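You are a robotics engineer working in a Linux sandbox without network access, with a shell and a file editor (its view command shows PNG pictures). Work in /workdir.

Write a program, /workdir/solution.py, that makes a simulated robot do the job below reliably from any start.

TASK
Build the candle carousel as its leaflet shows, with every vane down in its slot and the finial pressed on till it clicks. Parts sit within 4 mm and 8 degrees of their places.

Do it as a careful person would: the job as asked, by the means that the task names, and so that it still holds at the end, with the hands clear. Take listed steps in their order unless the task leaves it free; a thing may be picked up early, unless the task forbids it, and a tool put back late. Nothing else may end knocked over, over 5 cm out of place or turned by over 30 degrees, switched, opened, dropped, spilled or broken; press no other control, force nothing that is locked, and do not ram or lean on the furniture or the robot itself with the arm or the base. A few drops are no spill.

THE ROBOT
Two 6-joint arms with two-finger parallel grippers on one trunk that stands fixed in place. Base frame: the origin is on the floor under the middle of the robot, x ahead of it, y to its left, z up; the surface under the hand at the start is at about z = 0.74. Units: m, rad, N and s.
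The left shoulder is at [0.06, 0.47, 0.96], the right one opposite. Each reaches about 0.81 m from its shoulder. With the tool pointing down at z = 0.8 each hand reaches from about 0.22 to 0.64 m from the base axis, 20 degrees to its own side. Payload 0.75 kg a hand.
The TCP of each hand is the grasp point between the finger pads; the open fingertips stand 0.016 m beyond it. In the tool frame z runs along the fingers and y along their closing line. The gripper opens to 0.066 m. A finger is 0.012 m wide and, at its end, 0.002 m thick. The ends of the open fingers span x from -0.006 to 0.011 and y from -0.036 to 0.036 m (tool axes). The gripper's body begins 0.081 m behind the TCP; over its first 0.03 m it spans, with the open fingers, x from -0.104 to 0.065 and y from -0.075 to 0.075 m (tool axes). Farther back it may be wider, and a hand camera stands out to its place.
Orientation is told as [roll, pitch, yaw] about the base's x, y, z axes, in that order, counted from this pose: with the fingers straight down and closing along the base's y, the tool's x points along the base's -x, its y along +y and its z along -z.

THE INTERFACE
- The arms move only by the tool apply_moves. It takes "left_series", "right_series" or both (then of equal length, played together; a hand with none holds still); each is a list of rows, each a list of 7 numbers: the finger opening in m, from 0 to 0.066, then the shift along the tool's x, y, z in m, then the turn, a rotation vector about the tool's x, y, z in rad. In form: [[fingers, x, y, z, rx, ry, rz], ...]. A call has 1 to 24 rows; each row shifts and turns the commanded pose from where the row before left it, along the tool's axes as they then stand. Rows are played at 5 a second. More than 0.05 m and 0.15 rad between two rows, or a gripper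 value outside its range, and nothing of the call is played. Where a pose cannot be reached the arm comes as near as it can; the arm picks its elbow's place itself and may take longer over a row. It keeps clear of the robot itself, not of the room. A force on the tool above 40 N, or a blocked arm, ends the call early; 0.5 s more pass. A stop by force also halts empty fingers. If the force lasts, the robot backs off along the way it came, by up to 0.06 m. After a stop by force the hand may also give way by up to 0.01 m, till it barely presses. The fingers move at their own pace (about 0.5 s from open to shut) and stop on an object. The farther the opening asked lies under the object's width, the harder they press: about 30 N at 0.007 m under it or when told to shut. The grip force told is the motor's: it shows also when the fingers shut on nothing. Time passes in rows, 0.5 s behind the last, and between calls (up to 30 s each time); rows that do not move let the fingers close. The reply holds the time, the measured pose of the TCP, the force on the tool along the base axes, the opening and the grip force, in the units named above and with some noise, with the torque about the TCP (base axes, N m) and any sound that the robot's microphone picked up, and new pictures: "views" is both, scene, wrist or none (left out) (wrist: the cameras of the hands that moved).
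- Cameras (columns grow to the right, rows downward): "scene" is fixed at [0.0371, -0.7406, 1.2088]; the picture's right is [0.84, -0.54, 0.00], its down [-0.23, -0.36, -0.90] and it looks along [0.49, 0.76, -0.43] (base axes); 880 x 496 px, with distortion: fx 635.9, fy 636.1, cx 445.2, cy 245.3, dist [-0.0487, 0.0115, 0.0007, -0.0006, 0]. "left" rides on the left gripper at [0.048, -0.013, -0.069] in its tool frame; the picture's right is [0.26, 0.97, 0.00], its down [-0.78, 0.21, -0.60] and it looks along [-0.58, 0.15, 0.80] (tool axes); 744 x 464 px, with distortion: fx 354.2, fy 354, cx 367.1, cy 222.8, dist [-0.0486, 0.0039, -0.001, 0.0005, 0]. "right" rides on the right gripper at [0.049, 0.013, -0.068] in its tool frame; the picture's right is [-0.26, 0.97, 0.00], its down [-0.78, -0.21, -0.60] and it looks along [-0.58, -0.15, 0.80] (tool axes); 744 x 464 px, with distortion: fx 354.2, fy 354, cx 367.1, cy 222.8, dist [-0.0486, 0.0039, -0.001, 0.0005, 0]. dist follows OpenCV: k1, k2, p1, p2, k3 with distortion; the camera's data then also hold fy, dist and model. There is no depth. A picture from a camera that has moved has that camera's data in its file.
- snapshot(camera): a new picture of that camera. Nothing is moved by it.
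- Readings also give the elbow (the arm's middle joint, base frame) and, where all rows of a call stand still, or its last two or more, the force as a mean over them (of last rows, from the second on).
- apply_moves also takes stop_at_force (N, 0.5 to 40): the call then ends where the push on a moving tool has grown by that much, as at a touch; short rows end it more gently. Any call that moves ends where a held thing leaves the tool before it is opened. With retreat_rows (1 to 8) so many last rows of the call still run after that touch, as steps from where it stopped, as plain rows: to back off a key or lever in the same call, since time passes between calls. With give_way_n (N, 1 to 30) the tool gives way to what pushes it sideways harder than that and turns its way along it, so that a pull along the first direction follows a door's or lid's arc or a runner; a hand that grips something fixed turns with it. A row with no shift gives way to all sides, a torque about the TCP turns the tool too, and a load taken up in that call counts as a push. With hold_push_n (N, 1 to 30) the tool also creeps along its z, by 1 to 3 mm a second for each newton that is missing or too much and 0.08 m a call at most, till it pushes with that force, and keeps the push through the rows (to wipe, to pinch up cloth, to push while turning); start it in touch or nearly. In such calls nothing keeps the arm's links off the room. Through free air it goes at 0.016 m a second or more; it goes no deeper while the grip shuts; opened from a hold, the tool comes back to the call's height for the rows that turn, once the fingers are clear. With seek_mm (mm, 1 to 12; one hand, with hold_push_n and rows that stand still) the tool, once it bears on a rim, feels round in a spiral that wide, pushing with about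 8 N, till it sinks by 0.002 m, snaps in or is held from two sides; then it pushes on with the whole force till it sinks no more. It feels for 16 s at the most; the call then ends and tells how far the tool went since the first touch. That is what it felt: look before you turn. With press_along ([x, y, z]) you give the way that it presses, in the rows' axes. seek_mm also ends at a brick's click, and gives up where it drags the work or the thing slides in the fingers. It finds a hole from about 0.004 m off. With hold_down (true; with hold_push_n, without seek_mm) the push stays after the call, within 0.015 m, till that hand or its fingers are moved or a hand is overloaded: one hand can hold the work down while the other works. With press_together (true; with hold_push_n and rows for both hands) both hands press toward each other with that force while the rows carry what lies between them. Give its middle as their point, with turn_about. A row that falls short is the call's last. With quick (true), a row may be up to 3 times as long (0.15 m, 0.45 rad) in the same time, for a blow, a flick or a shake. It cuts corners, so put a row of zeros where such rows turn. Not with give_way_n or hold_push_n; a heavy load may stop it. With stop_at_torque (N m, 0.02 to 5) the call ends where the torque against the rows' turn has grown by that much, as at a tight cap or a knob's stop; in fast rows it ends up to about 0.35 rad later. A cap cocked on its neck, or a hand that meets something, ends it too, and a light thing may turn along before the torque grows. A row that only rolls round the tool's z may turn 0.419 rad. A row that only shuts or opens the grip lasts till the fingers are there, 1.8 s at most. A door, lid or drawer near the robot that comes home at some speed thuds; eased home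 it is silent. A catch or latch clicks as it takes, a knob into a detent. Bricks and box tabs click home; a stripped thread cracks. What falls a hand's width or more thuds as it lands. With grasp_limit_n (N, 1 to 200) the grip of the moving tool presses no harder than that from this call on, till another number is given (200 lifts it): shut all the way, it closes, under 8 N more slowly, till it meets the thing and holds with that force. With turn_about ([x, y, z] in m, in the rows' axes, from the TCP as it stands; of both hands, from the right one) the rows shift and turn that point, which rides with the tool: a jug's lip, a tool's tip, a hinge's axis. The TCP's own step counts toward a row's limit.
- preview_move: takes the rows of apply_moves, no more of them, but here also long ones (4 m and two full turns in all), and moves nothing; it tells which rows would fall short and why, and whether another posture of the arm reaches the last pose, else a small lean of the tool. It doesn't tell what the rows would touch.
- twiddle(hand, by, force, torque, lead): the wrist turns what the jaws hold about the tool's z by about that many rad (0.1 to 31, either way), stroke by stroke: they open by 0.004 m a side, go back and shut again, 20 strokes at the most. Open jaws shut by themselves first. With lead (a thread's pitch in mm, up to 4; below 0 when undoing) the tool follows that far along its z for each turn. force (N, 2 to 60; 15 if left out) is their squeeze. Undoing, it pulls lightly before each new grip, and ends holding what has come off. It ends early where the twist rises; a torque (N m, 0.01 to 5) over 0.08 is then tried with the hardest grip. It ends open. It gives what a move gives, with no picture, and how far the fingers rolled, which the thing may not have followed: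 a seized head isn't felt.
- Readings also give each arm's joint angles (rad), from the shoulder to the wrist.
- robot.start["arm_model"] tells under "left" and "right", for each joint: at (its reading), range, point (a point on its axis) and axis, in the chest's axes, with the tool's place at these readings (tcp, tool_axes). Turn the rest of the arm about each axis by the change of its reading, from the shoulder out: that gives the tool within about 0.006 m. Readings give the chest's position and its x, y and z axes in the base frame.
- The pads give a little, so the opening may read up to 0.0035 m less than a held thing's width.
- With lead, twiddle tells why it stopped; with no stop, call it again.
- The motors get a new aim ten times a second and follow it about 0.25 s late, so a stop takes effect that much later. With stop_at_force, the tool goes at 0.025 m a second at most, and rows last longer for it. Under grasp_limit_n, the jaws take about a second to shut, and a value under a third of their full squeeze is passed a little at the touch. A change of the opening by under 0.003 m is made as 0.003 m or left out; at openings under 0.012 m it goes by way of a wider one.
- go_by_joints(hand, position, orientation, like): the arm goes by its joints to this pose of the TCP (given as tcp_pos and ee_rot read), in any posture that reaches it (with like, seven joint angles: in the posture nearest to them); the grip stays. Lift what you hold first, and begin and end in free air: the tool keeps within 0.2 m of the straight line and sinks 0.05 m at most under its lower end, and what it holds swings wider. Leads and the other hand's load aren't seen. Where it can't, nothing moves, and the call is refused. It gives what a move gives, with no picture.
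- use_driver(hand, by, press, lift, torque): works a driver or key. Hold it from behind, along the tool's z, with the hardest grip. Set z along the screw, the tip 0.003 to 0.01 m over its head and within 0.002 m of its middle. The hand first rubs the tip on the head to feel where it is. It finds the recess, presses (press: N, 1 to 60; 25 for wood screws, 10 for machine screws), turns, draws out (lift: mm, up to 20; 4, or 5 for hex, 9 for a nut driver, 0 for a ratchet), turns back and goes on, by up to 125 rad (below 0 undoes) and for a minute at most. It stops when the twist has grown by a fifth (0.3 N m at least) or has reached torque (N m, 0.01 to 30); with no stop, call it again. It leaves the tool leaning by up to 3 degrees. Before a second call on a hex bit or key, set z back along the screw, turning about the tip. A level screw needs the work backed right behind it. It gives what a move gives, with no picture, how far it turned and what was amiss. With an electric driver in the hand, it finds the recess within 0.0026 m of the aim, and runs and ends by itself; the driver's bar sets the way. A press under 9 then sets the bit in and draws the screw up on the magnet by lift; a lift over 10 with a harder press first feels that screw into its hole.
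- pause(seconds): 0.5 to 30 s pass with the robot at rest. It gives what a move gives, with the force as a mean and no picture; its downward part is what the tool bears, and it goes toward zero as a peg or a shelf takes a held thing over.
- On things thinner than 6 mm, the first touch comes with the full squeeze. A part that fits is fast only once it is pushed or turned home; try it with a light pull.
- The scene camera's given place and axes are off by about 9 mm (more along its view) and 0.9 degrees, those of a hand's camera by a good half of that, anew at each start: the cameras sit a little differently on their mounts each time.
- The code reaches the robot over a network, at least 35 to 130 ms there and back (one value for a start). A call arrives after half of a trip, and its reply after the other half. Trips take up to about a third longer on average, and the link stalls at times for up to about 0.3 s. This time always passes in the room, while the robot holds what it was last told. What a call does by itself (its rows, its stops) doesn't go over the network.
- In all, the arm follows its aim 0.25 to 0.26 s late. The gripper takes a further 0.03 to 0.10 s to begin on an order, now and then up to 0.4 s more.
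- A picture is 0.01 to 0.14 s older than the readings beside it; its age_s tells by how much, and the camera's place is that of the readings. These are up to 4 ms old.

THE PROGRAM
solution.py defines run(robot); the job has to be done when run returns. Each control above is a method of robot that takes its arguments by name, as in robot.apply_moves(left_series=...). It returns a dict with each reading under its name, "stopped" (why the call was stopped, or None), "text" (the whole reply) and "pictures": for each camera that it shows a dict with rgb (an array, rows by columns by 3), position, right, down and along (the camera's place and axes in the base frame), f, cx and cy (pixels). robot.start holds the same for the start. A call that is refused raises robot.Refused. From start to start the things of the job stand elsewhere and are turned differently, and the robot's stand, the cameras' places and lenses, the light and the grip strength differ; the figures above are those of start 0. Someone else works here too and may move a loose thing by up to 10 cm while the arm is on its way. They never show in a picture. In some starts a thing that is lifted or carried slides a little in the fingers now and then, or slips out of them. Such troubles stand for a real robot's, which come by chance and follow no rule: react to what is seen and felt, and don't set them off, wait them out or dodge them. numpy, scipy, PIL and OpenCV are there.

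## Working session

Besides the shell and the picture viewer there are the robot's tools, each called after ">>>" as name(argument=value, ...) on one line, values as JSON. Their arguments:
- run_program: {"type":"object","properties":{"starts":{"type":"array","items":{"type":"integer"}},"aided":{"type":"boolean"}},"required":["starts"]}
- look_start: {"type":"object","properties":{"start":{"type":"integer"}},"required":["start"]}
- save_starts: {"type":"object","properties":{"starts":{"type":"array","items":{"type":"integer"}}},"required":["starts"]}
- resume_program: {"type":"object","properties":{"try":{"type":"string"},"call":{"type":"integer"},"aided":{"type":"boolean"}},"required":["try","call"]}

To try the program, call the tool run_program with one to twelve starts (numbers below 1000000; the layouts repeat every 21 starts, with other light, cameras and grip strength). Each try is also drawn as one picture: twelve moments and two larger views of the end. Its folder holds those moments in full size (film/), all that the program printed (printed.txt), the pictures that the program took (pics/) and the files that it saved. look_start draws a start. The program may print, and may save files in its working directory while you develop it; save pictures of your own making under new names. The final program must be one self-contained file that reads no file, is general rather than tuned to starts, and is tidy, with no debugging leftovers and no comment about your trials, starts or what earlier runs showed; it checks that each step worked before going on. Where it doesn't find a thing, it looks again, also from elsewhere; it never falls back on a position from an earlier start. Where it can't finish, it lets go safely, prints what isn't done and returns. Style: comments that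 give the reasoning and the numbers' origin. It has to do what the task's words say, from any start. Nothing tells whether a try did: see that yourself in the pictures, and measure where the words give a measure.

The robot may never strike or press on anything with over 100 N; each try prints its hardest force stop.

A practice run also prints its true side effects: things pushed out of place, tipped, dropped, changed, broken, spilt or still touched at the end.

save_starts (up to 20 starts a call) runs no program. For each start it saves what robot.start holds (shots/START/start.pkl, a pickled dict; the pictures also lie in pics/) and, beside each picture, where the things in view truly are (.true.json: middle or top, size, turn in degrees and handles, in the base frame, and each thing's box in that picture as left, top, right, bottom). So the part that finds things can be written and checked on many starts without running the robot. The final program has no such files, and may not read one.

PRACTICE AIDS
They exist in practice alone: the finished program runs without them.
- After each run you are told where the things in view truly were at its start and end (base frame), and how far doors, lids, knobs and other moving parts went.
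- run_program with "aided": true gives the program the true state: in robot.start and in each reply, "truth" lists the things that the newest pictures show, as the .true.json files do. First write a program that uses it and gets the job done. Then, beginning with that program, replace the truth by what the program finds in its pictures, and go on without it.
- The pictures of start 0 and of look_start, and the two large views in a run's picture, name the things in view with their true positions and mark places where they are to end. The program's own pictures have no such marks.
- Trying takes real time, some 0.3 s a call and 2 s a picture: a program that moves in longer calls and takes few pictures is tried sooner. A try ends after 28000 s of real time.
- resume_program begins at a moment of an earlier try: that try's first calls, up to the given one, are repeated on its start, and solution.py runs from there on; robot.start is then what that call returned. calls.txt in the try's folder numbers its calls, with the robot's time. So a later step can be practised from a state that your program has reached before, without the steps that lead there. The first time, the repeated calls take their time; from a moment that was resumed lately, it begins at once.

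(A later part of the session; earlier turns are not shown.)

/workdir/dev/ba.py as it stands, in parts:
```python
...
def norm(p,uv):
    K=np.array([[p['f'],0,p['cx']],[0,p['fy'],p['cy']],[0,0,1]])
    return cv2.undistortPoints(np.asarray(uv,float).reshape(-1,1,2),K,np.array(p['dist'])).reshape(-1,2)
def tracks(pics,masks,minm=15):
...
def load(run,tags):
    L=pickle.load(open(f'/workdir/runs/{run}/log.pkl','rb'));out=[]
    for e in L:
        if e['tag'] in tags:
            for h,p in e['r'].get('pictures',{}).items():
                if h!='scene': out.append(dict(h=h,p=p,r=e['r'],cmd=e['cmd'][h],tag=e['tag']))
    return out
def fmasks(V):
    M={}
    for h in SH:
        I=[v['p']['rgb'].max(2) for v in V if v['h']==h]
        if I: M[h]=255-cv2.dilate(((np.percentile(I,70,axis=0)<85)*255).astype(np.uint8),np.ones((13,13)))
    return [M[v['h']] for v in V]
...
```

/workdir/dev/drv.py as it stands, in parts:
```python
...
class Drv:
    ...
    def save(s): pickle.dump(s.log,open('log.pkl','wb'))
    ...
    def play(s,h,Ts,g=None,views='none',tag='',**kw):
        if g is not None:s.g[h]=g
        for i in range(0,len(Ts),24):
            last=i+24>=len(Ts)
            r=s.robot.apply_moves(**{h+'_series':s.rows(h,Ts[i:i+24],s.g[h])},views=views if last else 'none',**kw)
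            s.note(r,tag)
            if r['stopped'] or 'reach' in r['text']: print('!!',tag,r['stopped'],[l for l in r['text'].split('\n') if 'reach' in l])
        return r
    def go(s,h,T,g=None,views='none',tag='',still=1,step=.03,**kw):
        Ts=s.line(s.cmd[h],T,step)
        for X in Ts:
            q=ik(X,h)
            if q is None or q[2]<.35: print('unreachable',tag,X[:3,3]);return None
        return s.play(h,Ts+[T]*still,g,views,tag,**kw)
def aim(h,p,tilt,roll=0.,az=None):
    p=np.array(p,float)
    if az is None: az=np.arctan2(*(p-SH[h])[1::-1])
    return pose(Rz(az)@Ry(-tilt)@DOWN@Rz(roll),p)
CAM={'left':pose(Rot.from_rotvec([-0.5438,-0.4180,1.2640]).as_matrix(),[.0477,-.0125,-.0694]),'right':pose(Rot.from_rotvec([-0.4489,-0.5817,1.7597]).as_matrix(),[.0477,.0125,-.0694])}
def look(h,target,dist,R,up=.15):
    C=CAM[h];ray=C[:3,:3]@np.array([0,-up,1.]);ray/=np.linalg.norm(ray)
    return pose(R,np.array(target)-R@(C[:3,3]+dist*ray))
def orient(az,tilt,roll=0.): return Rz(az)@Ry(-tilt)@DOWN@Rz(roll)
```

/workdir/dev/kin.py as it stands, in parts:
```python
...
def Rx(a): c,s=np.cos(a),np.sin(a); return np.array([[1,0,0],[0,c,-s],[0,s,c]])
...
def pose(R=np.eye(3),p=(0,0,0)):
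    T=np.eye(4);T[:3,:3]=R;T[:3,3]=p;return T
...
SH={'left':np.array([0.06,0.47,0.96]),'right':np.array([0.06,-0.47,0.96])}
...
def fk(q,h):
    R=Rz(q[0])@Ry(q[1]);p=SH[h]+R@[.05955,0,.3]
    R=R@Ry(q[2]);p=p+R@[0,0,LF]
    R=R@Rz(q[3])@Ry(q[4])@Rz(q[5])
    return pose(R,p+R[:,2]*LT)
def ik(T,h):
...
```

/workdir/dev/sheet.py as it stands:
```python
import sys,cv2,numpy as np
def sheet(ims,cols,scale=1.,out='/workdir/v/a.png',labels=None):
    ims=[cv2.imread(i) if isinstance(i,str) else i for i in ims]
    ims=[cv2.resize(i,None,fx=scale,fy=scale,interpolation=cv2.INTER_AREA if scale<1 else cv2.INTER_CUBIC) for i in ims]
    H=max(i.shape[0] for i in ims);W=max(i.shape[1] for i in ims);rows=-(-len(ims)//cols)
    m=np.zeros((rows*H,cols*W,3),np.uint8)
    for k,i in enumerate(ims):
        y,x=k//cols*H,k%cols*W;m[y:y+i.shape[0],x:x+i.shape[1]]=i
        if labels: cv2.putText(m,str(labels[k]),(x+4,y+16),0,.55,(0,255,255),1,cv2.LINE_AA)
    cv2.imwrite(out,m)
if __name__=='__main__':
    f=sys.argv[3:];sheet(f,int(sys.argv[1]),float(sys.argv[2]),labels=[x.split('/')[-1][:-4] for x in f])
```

View /workdir/v/a.png

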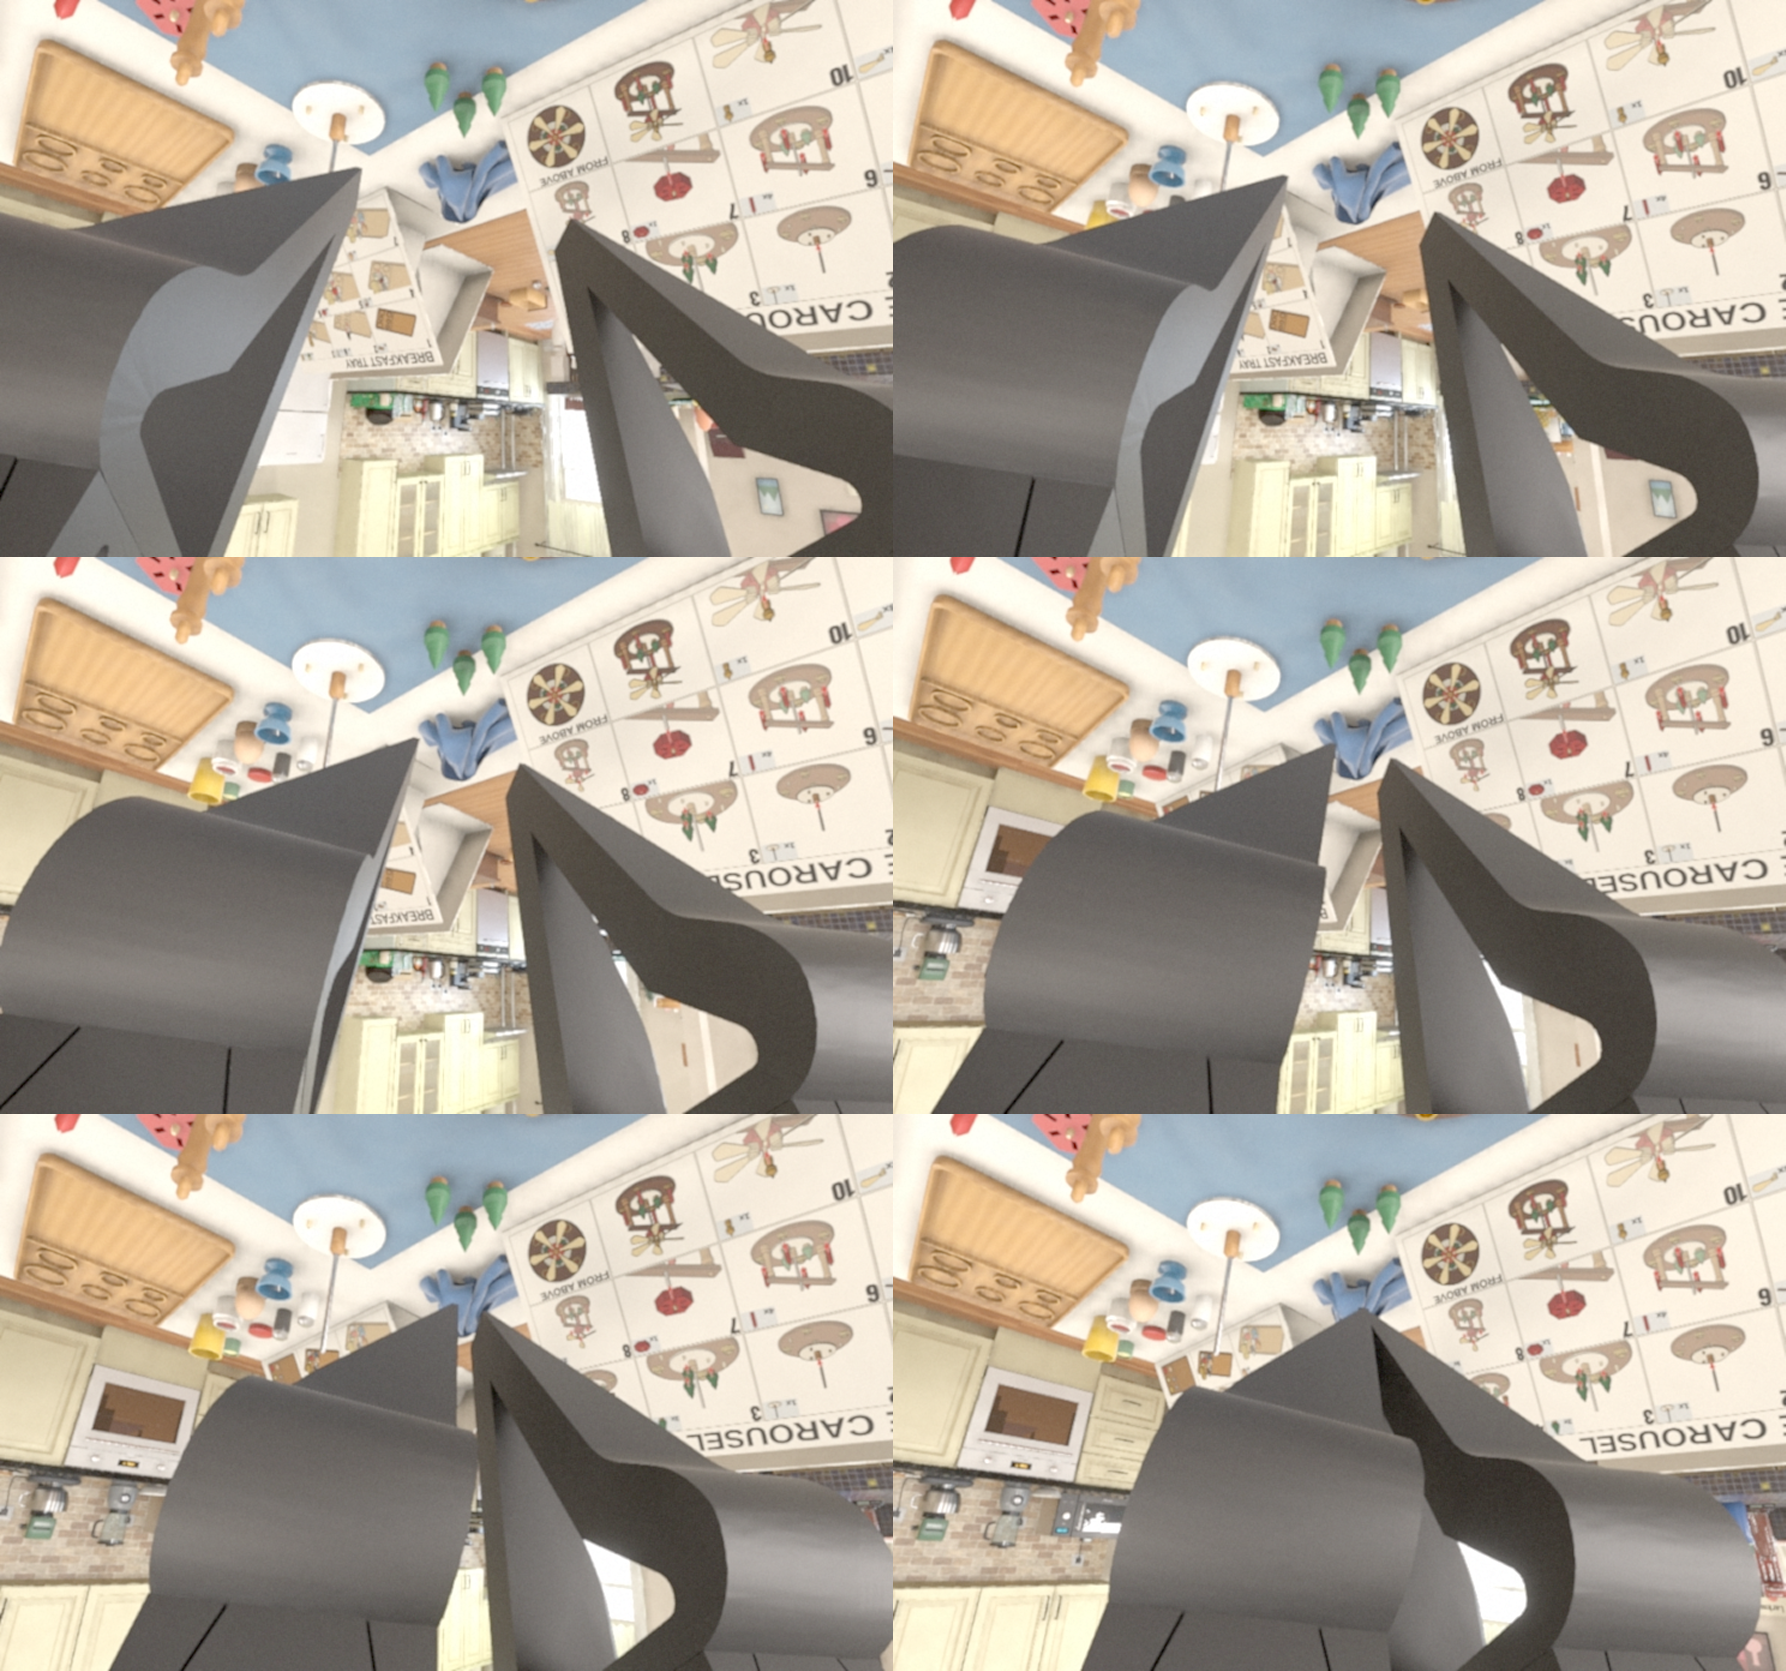

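```bash
cd /workdir; cat >> dev/drv.py <<'E'
def gpts(g=.066):
    P=[]
    for t in np.linspace(0,1,9):
        z=.016-.097*t
        for x in np.linspace(-.006-.026*t,.011+.03*t,3):
            for y in (g/2+.004*t,g/2+.003+.03*t): P+=[(x,y,z),(x,-y,z)]
    for x in(-.035,0,.035):
        for y in np.linspace(-.075,.075,7):
            for z in(-.081,-.111):P.append((x,y,z))
    for x in(-.104,-.08,-.06):
        for y in(-.025,.025):
            for z in(-.085,-.13):P.append((x,y,z))
    for x in(.035,.065):
        for y in(-.025,0,.025):
            for z in(-.06,-.09):P.append((x,y,z))
    for x in(-.035,.035):
        for y in(-.035,.035):
            for z in(-.14,-.17,-.2,-.23):P.append((x,y,z))
    return np.array(P)
def clear(T,truth,bx):
    P=gpts()@T[:3,:3].T+T[:3,3];d=P[:,2].min()-.785
    d=min(d,(((bx+.19+(P[:,2]-.74)*.5)-P[:,0])*.87).min())
    for t in truth:
        if t['foot_top_z'][1]>.79:
            r=min(.015,t['size'][0]/2);d=min(d,np.maximum(np.hypot(*(P[:,:2]-t['centre'][:2]).T)-r,P[:,2]-t['foot_top_z'][1]).min())
    return d
def okq(T,h):
    q=ik(T,h);return q is not None and q[2]>.45 and .2<q[4]<2.1 and abs(q[5])<3 and abs(q[3])<2.5 and q[1]<1.2
def jgo(d,h,T,**kw):
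    a=ik(d.cmd[h],h);b=ik(T,h);n=int(np.ceil(max(np.abs(b-a).sum()/.12,np.linalg.norm(T[:3,3]-d.cmd[h][:3,3])/.03,1)))
    return d.play(h,[fk(a+(b-a)*k/n,h) for k in range(1,n+1)]+[T]*2,**kw)
def jclear(h,A,B,truth,bx):
    a=ik(A,h);b=ik(B,h);return min(clear(fk(a+(b-a)*t,h),truth,bx) for t in np.linspace(0,1,25))
def closeup(d,h,target,truth,bx,want,dist=.13,tag='cal'):
    """want = (azimuth of view direction, angle from vertical)"""
    w=np.array([np.cos(want[0])*np.sin(want[1]),np.sin(want[0])*np.sin(want[1]),-np.cos(want[1])]);C=[]
    for az in np.arange(-3.14,3.14,.2):
        for tilt in np.arange(0,1.3,.15):
            for roll in np.arange(-3.14,3.14,.35):
                R=orient(az,tilt,roll);v=R@CAM[h][:3,:3]@[0,-.15,1];a=np.arccos(min(1,v@w/np.linalg.norm(v)))
                if a<.4:
                    for dd in(0,.015,.03,.05,.08):C.append((a*2+dd*12+tilt*.1,R,dist+dd))
    C.sort(key=lambda c:c[0])
    for c,R,dd in C:
        T=look(h,target,dd,R)
        if okq(T,h) and clear(T,truth,bx)>.012:
            up=lambda X,k:pose(X[:3,:3],X[:3,3]+[0,0,k]+.35*k*np.r_[(SH[h]-X[:3,3])[:2],0]*2)
            for k in(0,.04,.08,.13,.18):
                W=[d.cmd[h],up(d.cmd[h],k),up(T,k),T]
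                if all(ik(X,h) is not None for X in W) and all(jclear(h,A,B,truth,bx)>.008 for A,B in zip(W,W[1:])):
                    if k:jgo(d,h,W[1]);jgo(d,h,W[2])
                    print('view',tag,target,want,round(c,2),dd);return jgo(d,h,T,views='wrist',tag=tag)
    print('no view',tag,target,want)
E
cat > solution.py <<'E'
import sys;sys.path.insert(0,'/workdir/dev')
from drv import *
def run(robot):
    d=Drv(robot);t0=time.time();tr=robot.start['truth'];tr=tr['things'] if isinstance(tr,dict) else tr
    N=lambda n:[t for t in tr if n in t['name']]
    post=np.array(N('post')[0]['centre']);B=np.array([post[0]+.105,post[1]+.19,.76]);bx=B[0]
    d.go('left',aim('left',[.3,.35,1.05],0));d.go('right',aim('right',[.3,-.3,1.05],0))
    rng=np.random.default_rng(0)
    def cal(h):
        s=1 if h=='left' else -1
        for k in range(7):
            while True:
                T=aim(h,[rng.uniform(.28,.52),s*rng.uniform(-.05,.35),rng.uniform(.97,1.03)],rng.uniform(-.3,.6),rng.uniform(-1.5,1.5))
                T[:3,:3]=T[:3,:3]@Rx(rng.uniform(-.4,.4))
                if okq(T,h) and jclear(h,d.cmd[h],T,tr,bx)>.01:break
            jgo(d,h,T,views='wrist',tag='cal')
    h='right';cal(h);c=lambda n,k=0,dz=0:np.array(N(n)[k]['centre'])+[0,0,dz]
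    for tag,p,W in (('hub',c('hub',0,.008),[(0,0),(.3,.9),(1.5,.6)]),('platter',c('platter',0,-.06),[(0,1.1),(1,.4)]),('shaft',c('platter',0,.07),[(0,1.5)]),
        ('tree',c('tree',1),[(.3,1.25),(1.2,1.2)]),('post',c('post',1,.05),[(.4,1.57),(1,.5)]),('post',c('post',1,-.04),[(0.2,1.2)]),('post',c('post',1,0),[(0.2,1.4)]),('taper',c('taper',3,.01),[(.2,1.3),(0.5,.3)]),('beam',c('beam'),[(0,0),(.5,.7)])):
        for w in W: closeup(d,h,p,tr,bx,w,dist=.17 if tag=='beam' else .125,tag=tag)
    closeup(d,h,B,tr,bx,(.7,.5),dist=.3,tag='base')
    jgo(d,h,aim(h,[.3,-.3,1.08],0))
    h='left';cal(h)
    for tag,p,W,dist in (('base',B,[(0,0),(-.8,.7)],.22),('base',B+[0,0,.01],[(-.8,1.2),(-.8,.3)],.125),('base',B+[-.05,.06,.01],[(-.8,1.2),(-.8,.1),(0,.7)],.125),('base',B+[0,.08,.01],[(-.5,1.2)],.125)):
        for w in W: closeup(d,h,p,tr,bx,w,dist=dist,tag=tag)
    V=[np.array(t['centre']) for t in N('vane')]
    for p in V[1:3]:
        for w in((0,0),(-1.5,.9),(0,.9),(1.2,.7)): closeup(d,h,p,tr,bx,w,dist=.135,tag='vane')
    for w in((0,0),(-1.2,.8),(0,.8)): closeup(d,h,[bx-.07,B[1]+.115,.755],tr,bx,w,dist=.125,tag='finial')
    d.save();print('wall',t0,time.time()-t0,len(d.log))
E
```

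```text
(no output)
```

>>> run_program(starts=[2,10], aided=true)

```text
start 2: the program ran to its end; ended at 451 s after 128 calls; force stops 0; side effects: none; picture: runs/007_start2/film.png
truly, at the start (base frame, m): carousel platter middle [0.619, -0.327, 0.83], turned 4.0 degrees; wooden tree middle [0.657, -0.151, 0.768], turned 3.0 degrees; wooden tree middle [0.596, -0.119, 0.776], turned 128.0 degrees; wooden tree middle [0.657, -0.069, 0.768], turned 26.0 degrees; turned post middle [0.378, -0.14, 0.818], turned -90.0 degrees; turned post middle [0.378, -0.2, 0.818], turned -90.0 degrees; cross beam middle [0.313, 0.03, 0.753], turned -90.0 degrees; small taper middle [0.303, -0.14, 0.784], turned -90.0 degrees; small taper middle [0.303, -0.19, 0.784], turned -90.0 degrees; small taper middle [0.303, -0.24, 0.784], turned -90.0 degrees; small taper middle [0.303, -0.29, 0.784], turned -90.0 degrees; rotor hub middle [0.456, -0.284, 0.763], turned -2.0 degrees; rotor vane middle [0.448, 0.345, 0.759], turned -155.0 degrees; rotor vane middle [0.324, 0.241, 0.759], turned -110.0 degrees; rotor vane middle [0.43, 0.23, 0.761], turned 1.0 degrees; rotor vane middle [0.586, 0.339, 0.758], turned -153.0 degrees
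truly, at the end (base frame, m): carousel platter middle [0.619, -0.327, 0.83], turned 4.0 degrees; wooden tree middle [0.657, -0.151, 0.768], turned 3.0 degrees; wooden tree middle [0.596, -0.119, 0.776], turned 128.0 degrees; wooden tree middle [0.657, -0.069, 0.768], turned 26.0 degrees; turned post middle [0.378, -0.14, 0.818], turned -90.0 degrees; turned post middle [0.378, -0.2, 0.818], turned -90.0 degrees; cross beam middle [0.313, 0.03, 0.753], turned -90.0 degrees; small taper middle [0.303, -0.14, 0.784], turned -90.0 degrees; small taper middle [0.303, -0.19, 0.784], turned -90.0 degrees; small taper middle [0.303, -0.24, 0.784], turned -90.0 degrees; small taper middle [0.303, -0.29, 0.784], turned -90.0 degrees; rotor hub middle [0.456, -0.284, 0.763], turned -2.0 degrees; rotor vane middle [0.448, 0.345, 0.759], turned -155.0 degrees; rotor vane middle [0.324, 0.241, 0.759], turned -110.0 degrees; rotor vane middle [0.43, 0.23, 0.761], turned 1.0 degrees; rotor vane middle [0.586, 0.339, 0.758], turned -153.0 degrees
view hub [ 0.456 -0.284  0.771] (0, 0) 0.33 0.14
view hub [ 0.456 -0.284  0.771] (0.3, 0.9) 0.42 0.155
view hub [ 0.456 -0.284  0.771] (1.5, 0.6) 0.22 0.14
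view platter [ 0.619 -0.327  0.77 ] (0, 1.1) 0.78 0.155
view platter [ 0.619 -0.327  0.77 ] (1, 0.4) 0.48 0.155
view shaft [ 0.619 -0.327  0.9  ] (0, 1.5) 0.22 0.125
view tree [ 0.596 -0.119  0.776] (0.3, 1.25) 0.76 0.155
view tree [ 0.596 -0.119  0.776] (1.2, 1.2) 0.7 0.155
view post [ 0.378 -0.2    0.868] (0.4, 1.57) 0.14 0.125
view post [ 0.378 -0.2    0.868] (1, 0.5) 0.02 0.125
view post [ 0.378 -0.2    0.778] (0.2, 1.2) 1.17 0.20500000000000002
view post [ 0.378 -0.2    0.818] (0.2, 1.4) 0.45 0.125
view taper [ 0.303 -0.29   0.794] (0.2, 1.3) 0.27 0.125
view taper [ 0.303 -0.29   0.794] (0.5, 0.3) 0.08 0.125
view beam [0.313 0.03  0.753] (0, 0) 0.15 0.17
view beam [0.313 0.03  0.753] (0.5, 0.7) 0.14 0.17
view base [0.483 0.05  0.76 ] (0.7, 0.5) 0.04 0.3
view base [0.483 0.05  0.76 ] (0, 0) 0.16 0.22
view base [0.483 0.05  0.76 ] (-0.8, 0.7) 0.09 0.22
view base [0.483 0.05  0.77 ] (-0.8, 1.2) 0.9 0.175
view base [0.483 0.05  0.77 ] (-0.8, 0.3) 0.28 0.14
view base [0.433 0.11  0.77 ] (-0.8, 1.2) 0.94 0.155
view base [0.433 0.11  0.77 ] (-0.8, 0.1) 0.27 0.14
view base [0.433 0.11  0.77 ] (0, 0.7) 0.32 0.14
view base [0.483 0.13  0.77 ] (-0.5, 1.2) 0.97 0.155
view vane [0.324 0.241 0.759] (0, 0) 0.34 0.15000000000000002
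view vane [0.324 0.241 0.759] (-1.5, 0.9) 0.65 0.165
view vane [0.324 0.241 0.759] (0, 0.9) 0.61 0.165
view vane [0.324 0.241 0.759] (1.2, 0.7) 0.32 0.15000000000000002
view vane [0.43  0.23  0.761] (0, 0) 0.34 0.15000000000000002
view vane [0.43  0.23  0.761] (-1.5, 0.9) 0.57 0.165
view vane [0.43  0.23  0.761] (0, 0.9) 0.47 0.165
view vane [0.43  0.23  0.761] (1.2, 0.7) 0.32 0.15000000000000002
view finial [np.float64(0.413), np.float64(0.16499999999999998), 0.755] (0, 0) 0.52 0.155
view finial [np.float64(0.413), np.float64(0.16499999999999998), 0.755] (-1.2, 0.8) 0.65 0.175
view finial [np.float64(0.413), np.float64(0.16499999999999998), 0.755] (0, 0.8) 0.65 0.175
wall 1798485240.9016886 436.74509930610657 129

start 10: the program ran to its end; ended at 437 s after 116 calls; force stops 0; side effects: none; picture: runs/007_start10/film.png
truly, at the start (base frame, m): carousel platter middle [0.504, -0.152, 0.83], turned 82.0 degrees; wooden tree middle [0.627, 0.08, 0.757], turned -107.0 degrees; wooden tree middle [0.578, 0.179, 0.776], turned 84.0 degrees; wooden tree middle [0.411, -0.132, 0.776], turned -89.0 degrees; turned post middle [0.328, -0.09, 0.818], turned -90.0 degrees; turned post middle [0.328, -0.15, 0.818], turned -90.0 degrees; cross beam middle [0.263, 0.08, 0.753], turned -90.0 degrees; small taper middle [0.253, -0.09, 0.784], turned -90.0 degrees; small taper middle [0.253, -0.14, 0.784], turned -90.0 degrees; small taper middle [0.253, -0.19, 0.784], turned -90.0 degrees; small taper middle [0.253, -0.24, 0.784], turned -90.0 degrees; rotor hub middle [0.333, -0.225, 0.763], turned -36.0 degrees; rotor vane middle [0.294, 0.4, 0.767], turned 0.0 degrees; rotor vane middle [0.311, 0.334, 0.758], turned 169.0 degrees; rotor vane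 middle [0.328, 0.295, 0.758], turned 1.0 degrees; rotor vane middle [0.444, 0.4, 0.767], turned 0.0 degrees
truly, at the end (base frame, m): carousel platter middle [0.504, -0.152, 0.83], turned 82.0 degrees; wooden tree middle [0.627, 0.08, 0.757], turned -107.0 degrees; wooden tree middle [0.578, 0.179, 0.776], turned 84.0 degrees; wooden tree middle [0.411, -0.132, 0.776], turned -89.0 degrees; turned post middle [0.328, -0.09, 0.818], turned -90.0 degrees; turned post middle [0.328, -0.15, 0.818], turned -90.0 degrees; cross beam middle [0.263, 0.08, 0.753], turned -90.0 degrees; small taper middle [0.253, -0.09, 0.784], turned -90.0 degrees; small taper middle [0.253, -0.14, 0.784], turned -90.0 degrees; small taper middle [0.253, -0.19, 0.784], turned -90.0 degrees; small taper middle [0.253, -0.24, 0.784], turned -90.0 degrees; rotor hub middle [0.333, -0.225, 0.763], turned -36.0 degrees; rotor vane middle [0.294, 0.4, 0.767], turned 0.0 degrees; rotor vane middle [0.311, 0.334, 0.758], turned 169.0 degrees; rotor vane middle [0.328, 0.295, 0.758], turned 1.0 degrees; rotor vane middle [0.444, 0.4, 0.767], turned 0.0 degrees
view hub [ 0.333 -0.225  0.771] (0, 0) 0.33 0.14
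view hub [ 0.333 -0.225  0.771] (0.3, 0.9) 0.69 0.155
view hub [ 0.333 -0.225  0.771] (1.5, 0.6) 0.22 0.14
view platter [ 0.504 -0.152  0.77 ] (0, 1.1) 0.78 0.155
view platter [ 0.504 -0.152  0.77 ] (1, 0.4) 0.48 0.155
view shaft [ 0.504 -0.152  0.9  ] (0, 1.5) 0.18 0.125
view tree [0.578 0.179 0.776] (0.3, 1.25) 1.36 0.20500000000000002
view tree [0.578 0.179 0.776] (1.2, 1.2) 1.17 0.20500000000000002
view post [ 0.328 -0.15   0.868] (0.4, 1.57) 0.14 0.125
view post [ 0.328 -0.15   0.868] (1, 0.5) 0.02 0.125
view post [ 0.328 -0.15   0.778] (0.2, 1.2) 1.17 0.20500000000000002
!! post None ["right hand out of reach, approached as far as the arm can: row 8 (row 8: the arm would meet the robot's body; short by 0.004 m and 0.035 rad)"]
view post [ 0.328 -0.15   0.818] (0.2, 1.4) 0.45 0.125
view taper [ 0.253 -0.24   0.794] (0.2, 1.3) 0.27 0.125
view taper [ 0.253 -0.24   0.794] (0.5, 0.3) 0.08 0.125
view beam [0.263 0.08  0.753] (0, 0) 0.15 0.17
!! beam None ['right hand out of reach, approached as far as the arm can: row 3 (row 3: joint 2 at its end (1 is at the shoulder); short by 0.009 m and 0.0 rad)']
view beam [0.263 0.08  0.753] (0.5, 0.7) 0.14 0.17
view base [0.433 0.1   0.76 ] (0.7, 0.5) 0.08 0.3
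view base [0.433 0.1   0.76 ] (0, 0) 0.16 0.22
view base [0.433 0.1   0.76 ] (-0.8, 0.7) 0.09 0.22
view base [0.433 0.1   0.77 ] (-0.8, 1.2) 0.94 0.155
view base [0.433 0.1   0.77 ] (-0.8, 0.3) 0.26 0.14
view base [0.383 0.16  0.77 ] (-0.8, 1.2) 0.94 0.155
view base [0.383 0.16  0.77 ] (-0.8, 0.1) 0.27 0.14
view base [0.383 0.16  0.77 ] (0, 0.7) 0.32 0.14
view base [0.433 0.18  0.77 ] (-0.5, 1.2) 0.97 0.155
view vane [0.311 0.334 0.758] (0, 0) 0.34 0.15000000000000002
view vane [0.311 0.334 0.758] (-1.5, 0.9) 0.65 0.165
view vane [0.311 0.334 0.758] (0, 0.9) 0.61 0.165
view vane [0.311 0.334 0.758] (1.2, 0.7) 0.32 0.15000000000000002
view vane [0.328 0.295 0.758] (0, 0) 0.34 0.15000000000000002
view vane [0.328 0.295 0.758] (-1.5, 0.9) 0.65 0.165
view vane [0.328 0.295 0.758] (0, 0.9) 0.61 0.165
view vane [0.328 0.295 0.758] (1.2, 0.7) 0.32 0.15000000000000002
view finial [np.float64(0.363), np.float64(0.21500000000000002), 0.755] (0, 0) 0.52 0.155
view finial [np.float64(0.363), np.float64(0.21500000000000002), 0.755] (-1.2, 0.8) 0.65 0.175
view finial [np.float64(0.363), np.float64(0.21500000000000002), 0.755] (0, 0.8) 0.65 0.175
wall 1798485240.6930048 437.5012650489807 117
```

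```bash
cd /workdir; cat > dev/crops.py <<'E'
import sys;sys.path.insert(0,'/workdir/dev')
from ba import *
from sheet import sheet
run=sys.argv[1];V=load(run,sys.argv[2].split(','));w=int(sys.argv[3]);sc=float(sys.argv[4])
sheet([v['p']['rgb'][max(0,170-w):170+w,367-w:367+w,::-1] for v in V],int(sys.argv[5]),sc,labels=[f"{i} {v['tag']}" for i,v in enumerate(V)])
E
python3 dev/crops.py 007_start2 hub,platter,shaft,tree,post 120 2 4; (python3 - <<'E' > /tmp/ba7.txt 2>&1 &
import sys;sys.path.insert(0,'dev')
from ba import *
for run in ('007_start2','007_start10'):
    V=load(run,'cal start hub platter shaft tree post taper beam base vane finial'.split());obs,n=tracks([v['p'] for v in V],fmasks(V))
    pickle.dump((obs,n),open(f'runs/{run}/tracks.pkl','wb'));print(run,n,len(obs),np.bincount(obs[:,0].astype(int)),flush=True)
E
)
```

```text
(no output)
```

View /workdir/v/a.png

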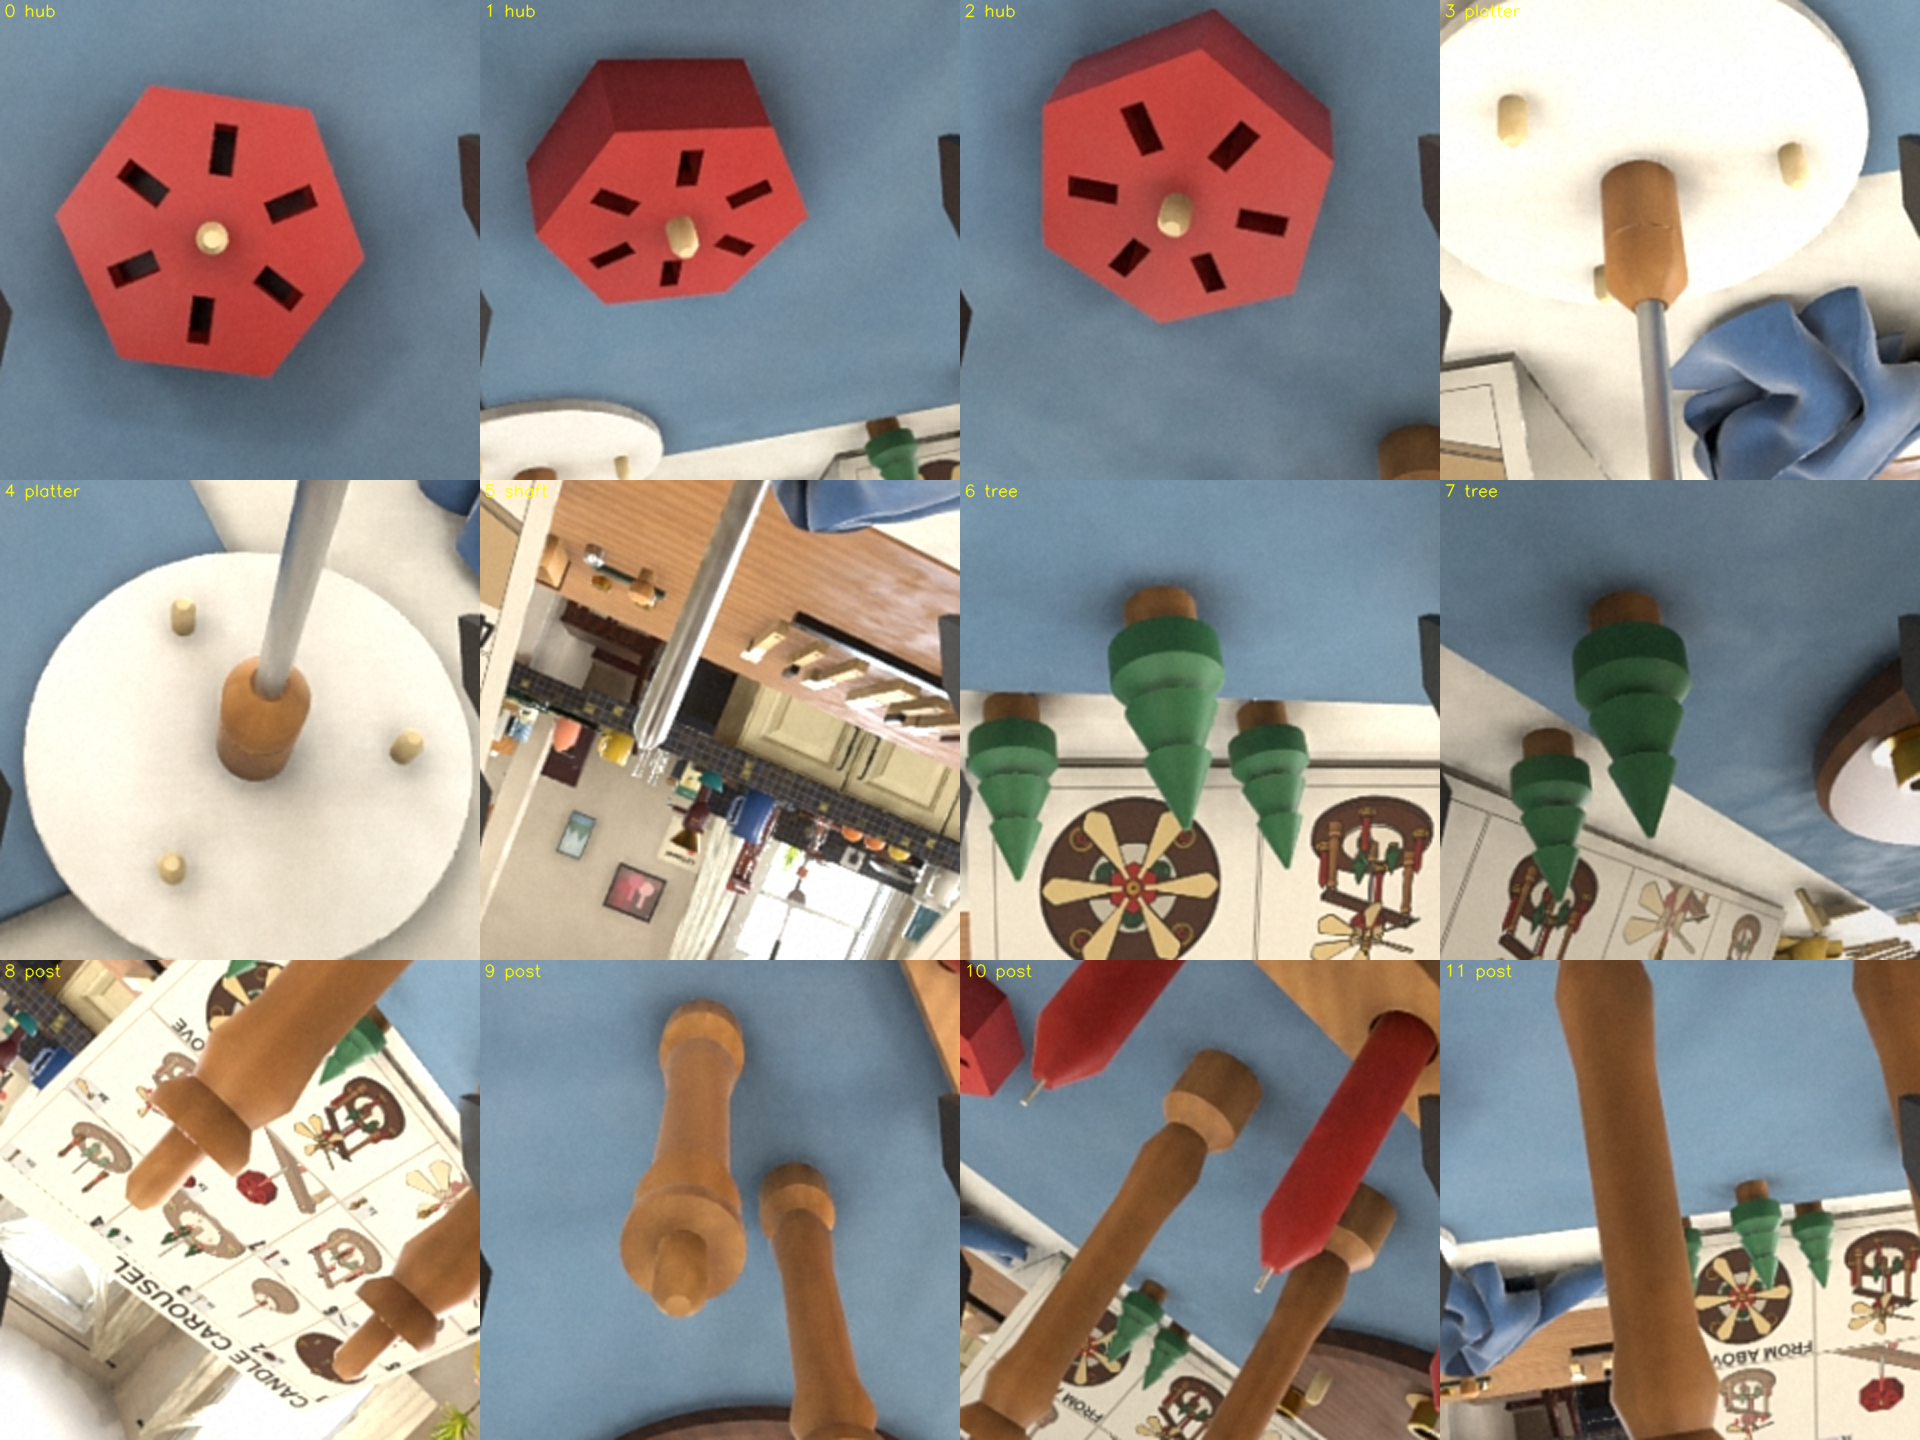

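```bash
cd /workdir; python3 dev/crops.py 007_start2 vane,finial 120 2 4; cp v/a.png v/b.png; python3 dev/crops.py 007_start2 taper,beam,base 160 1.4 4
```

```text
(no output)
```

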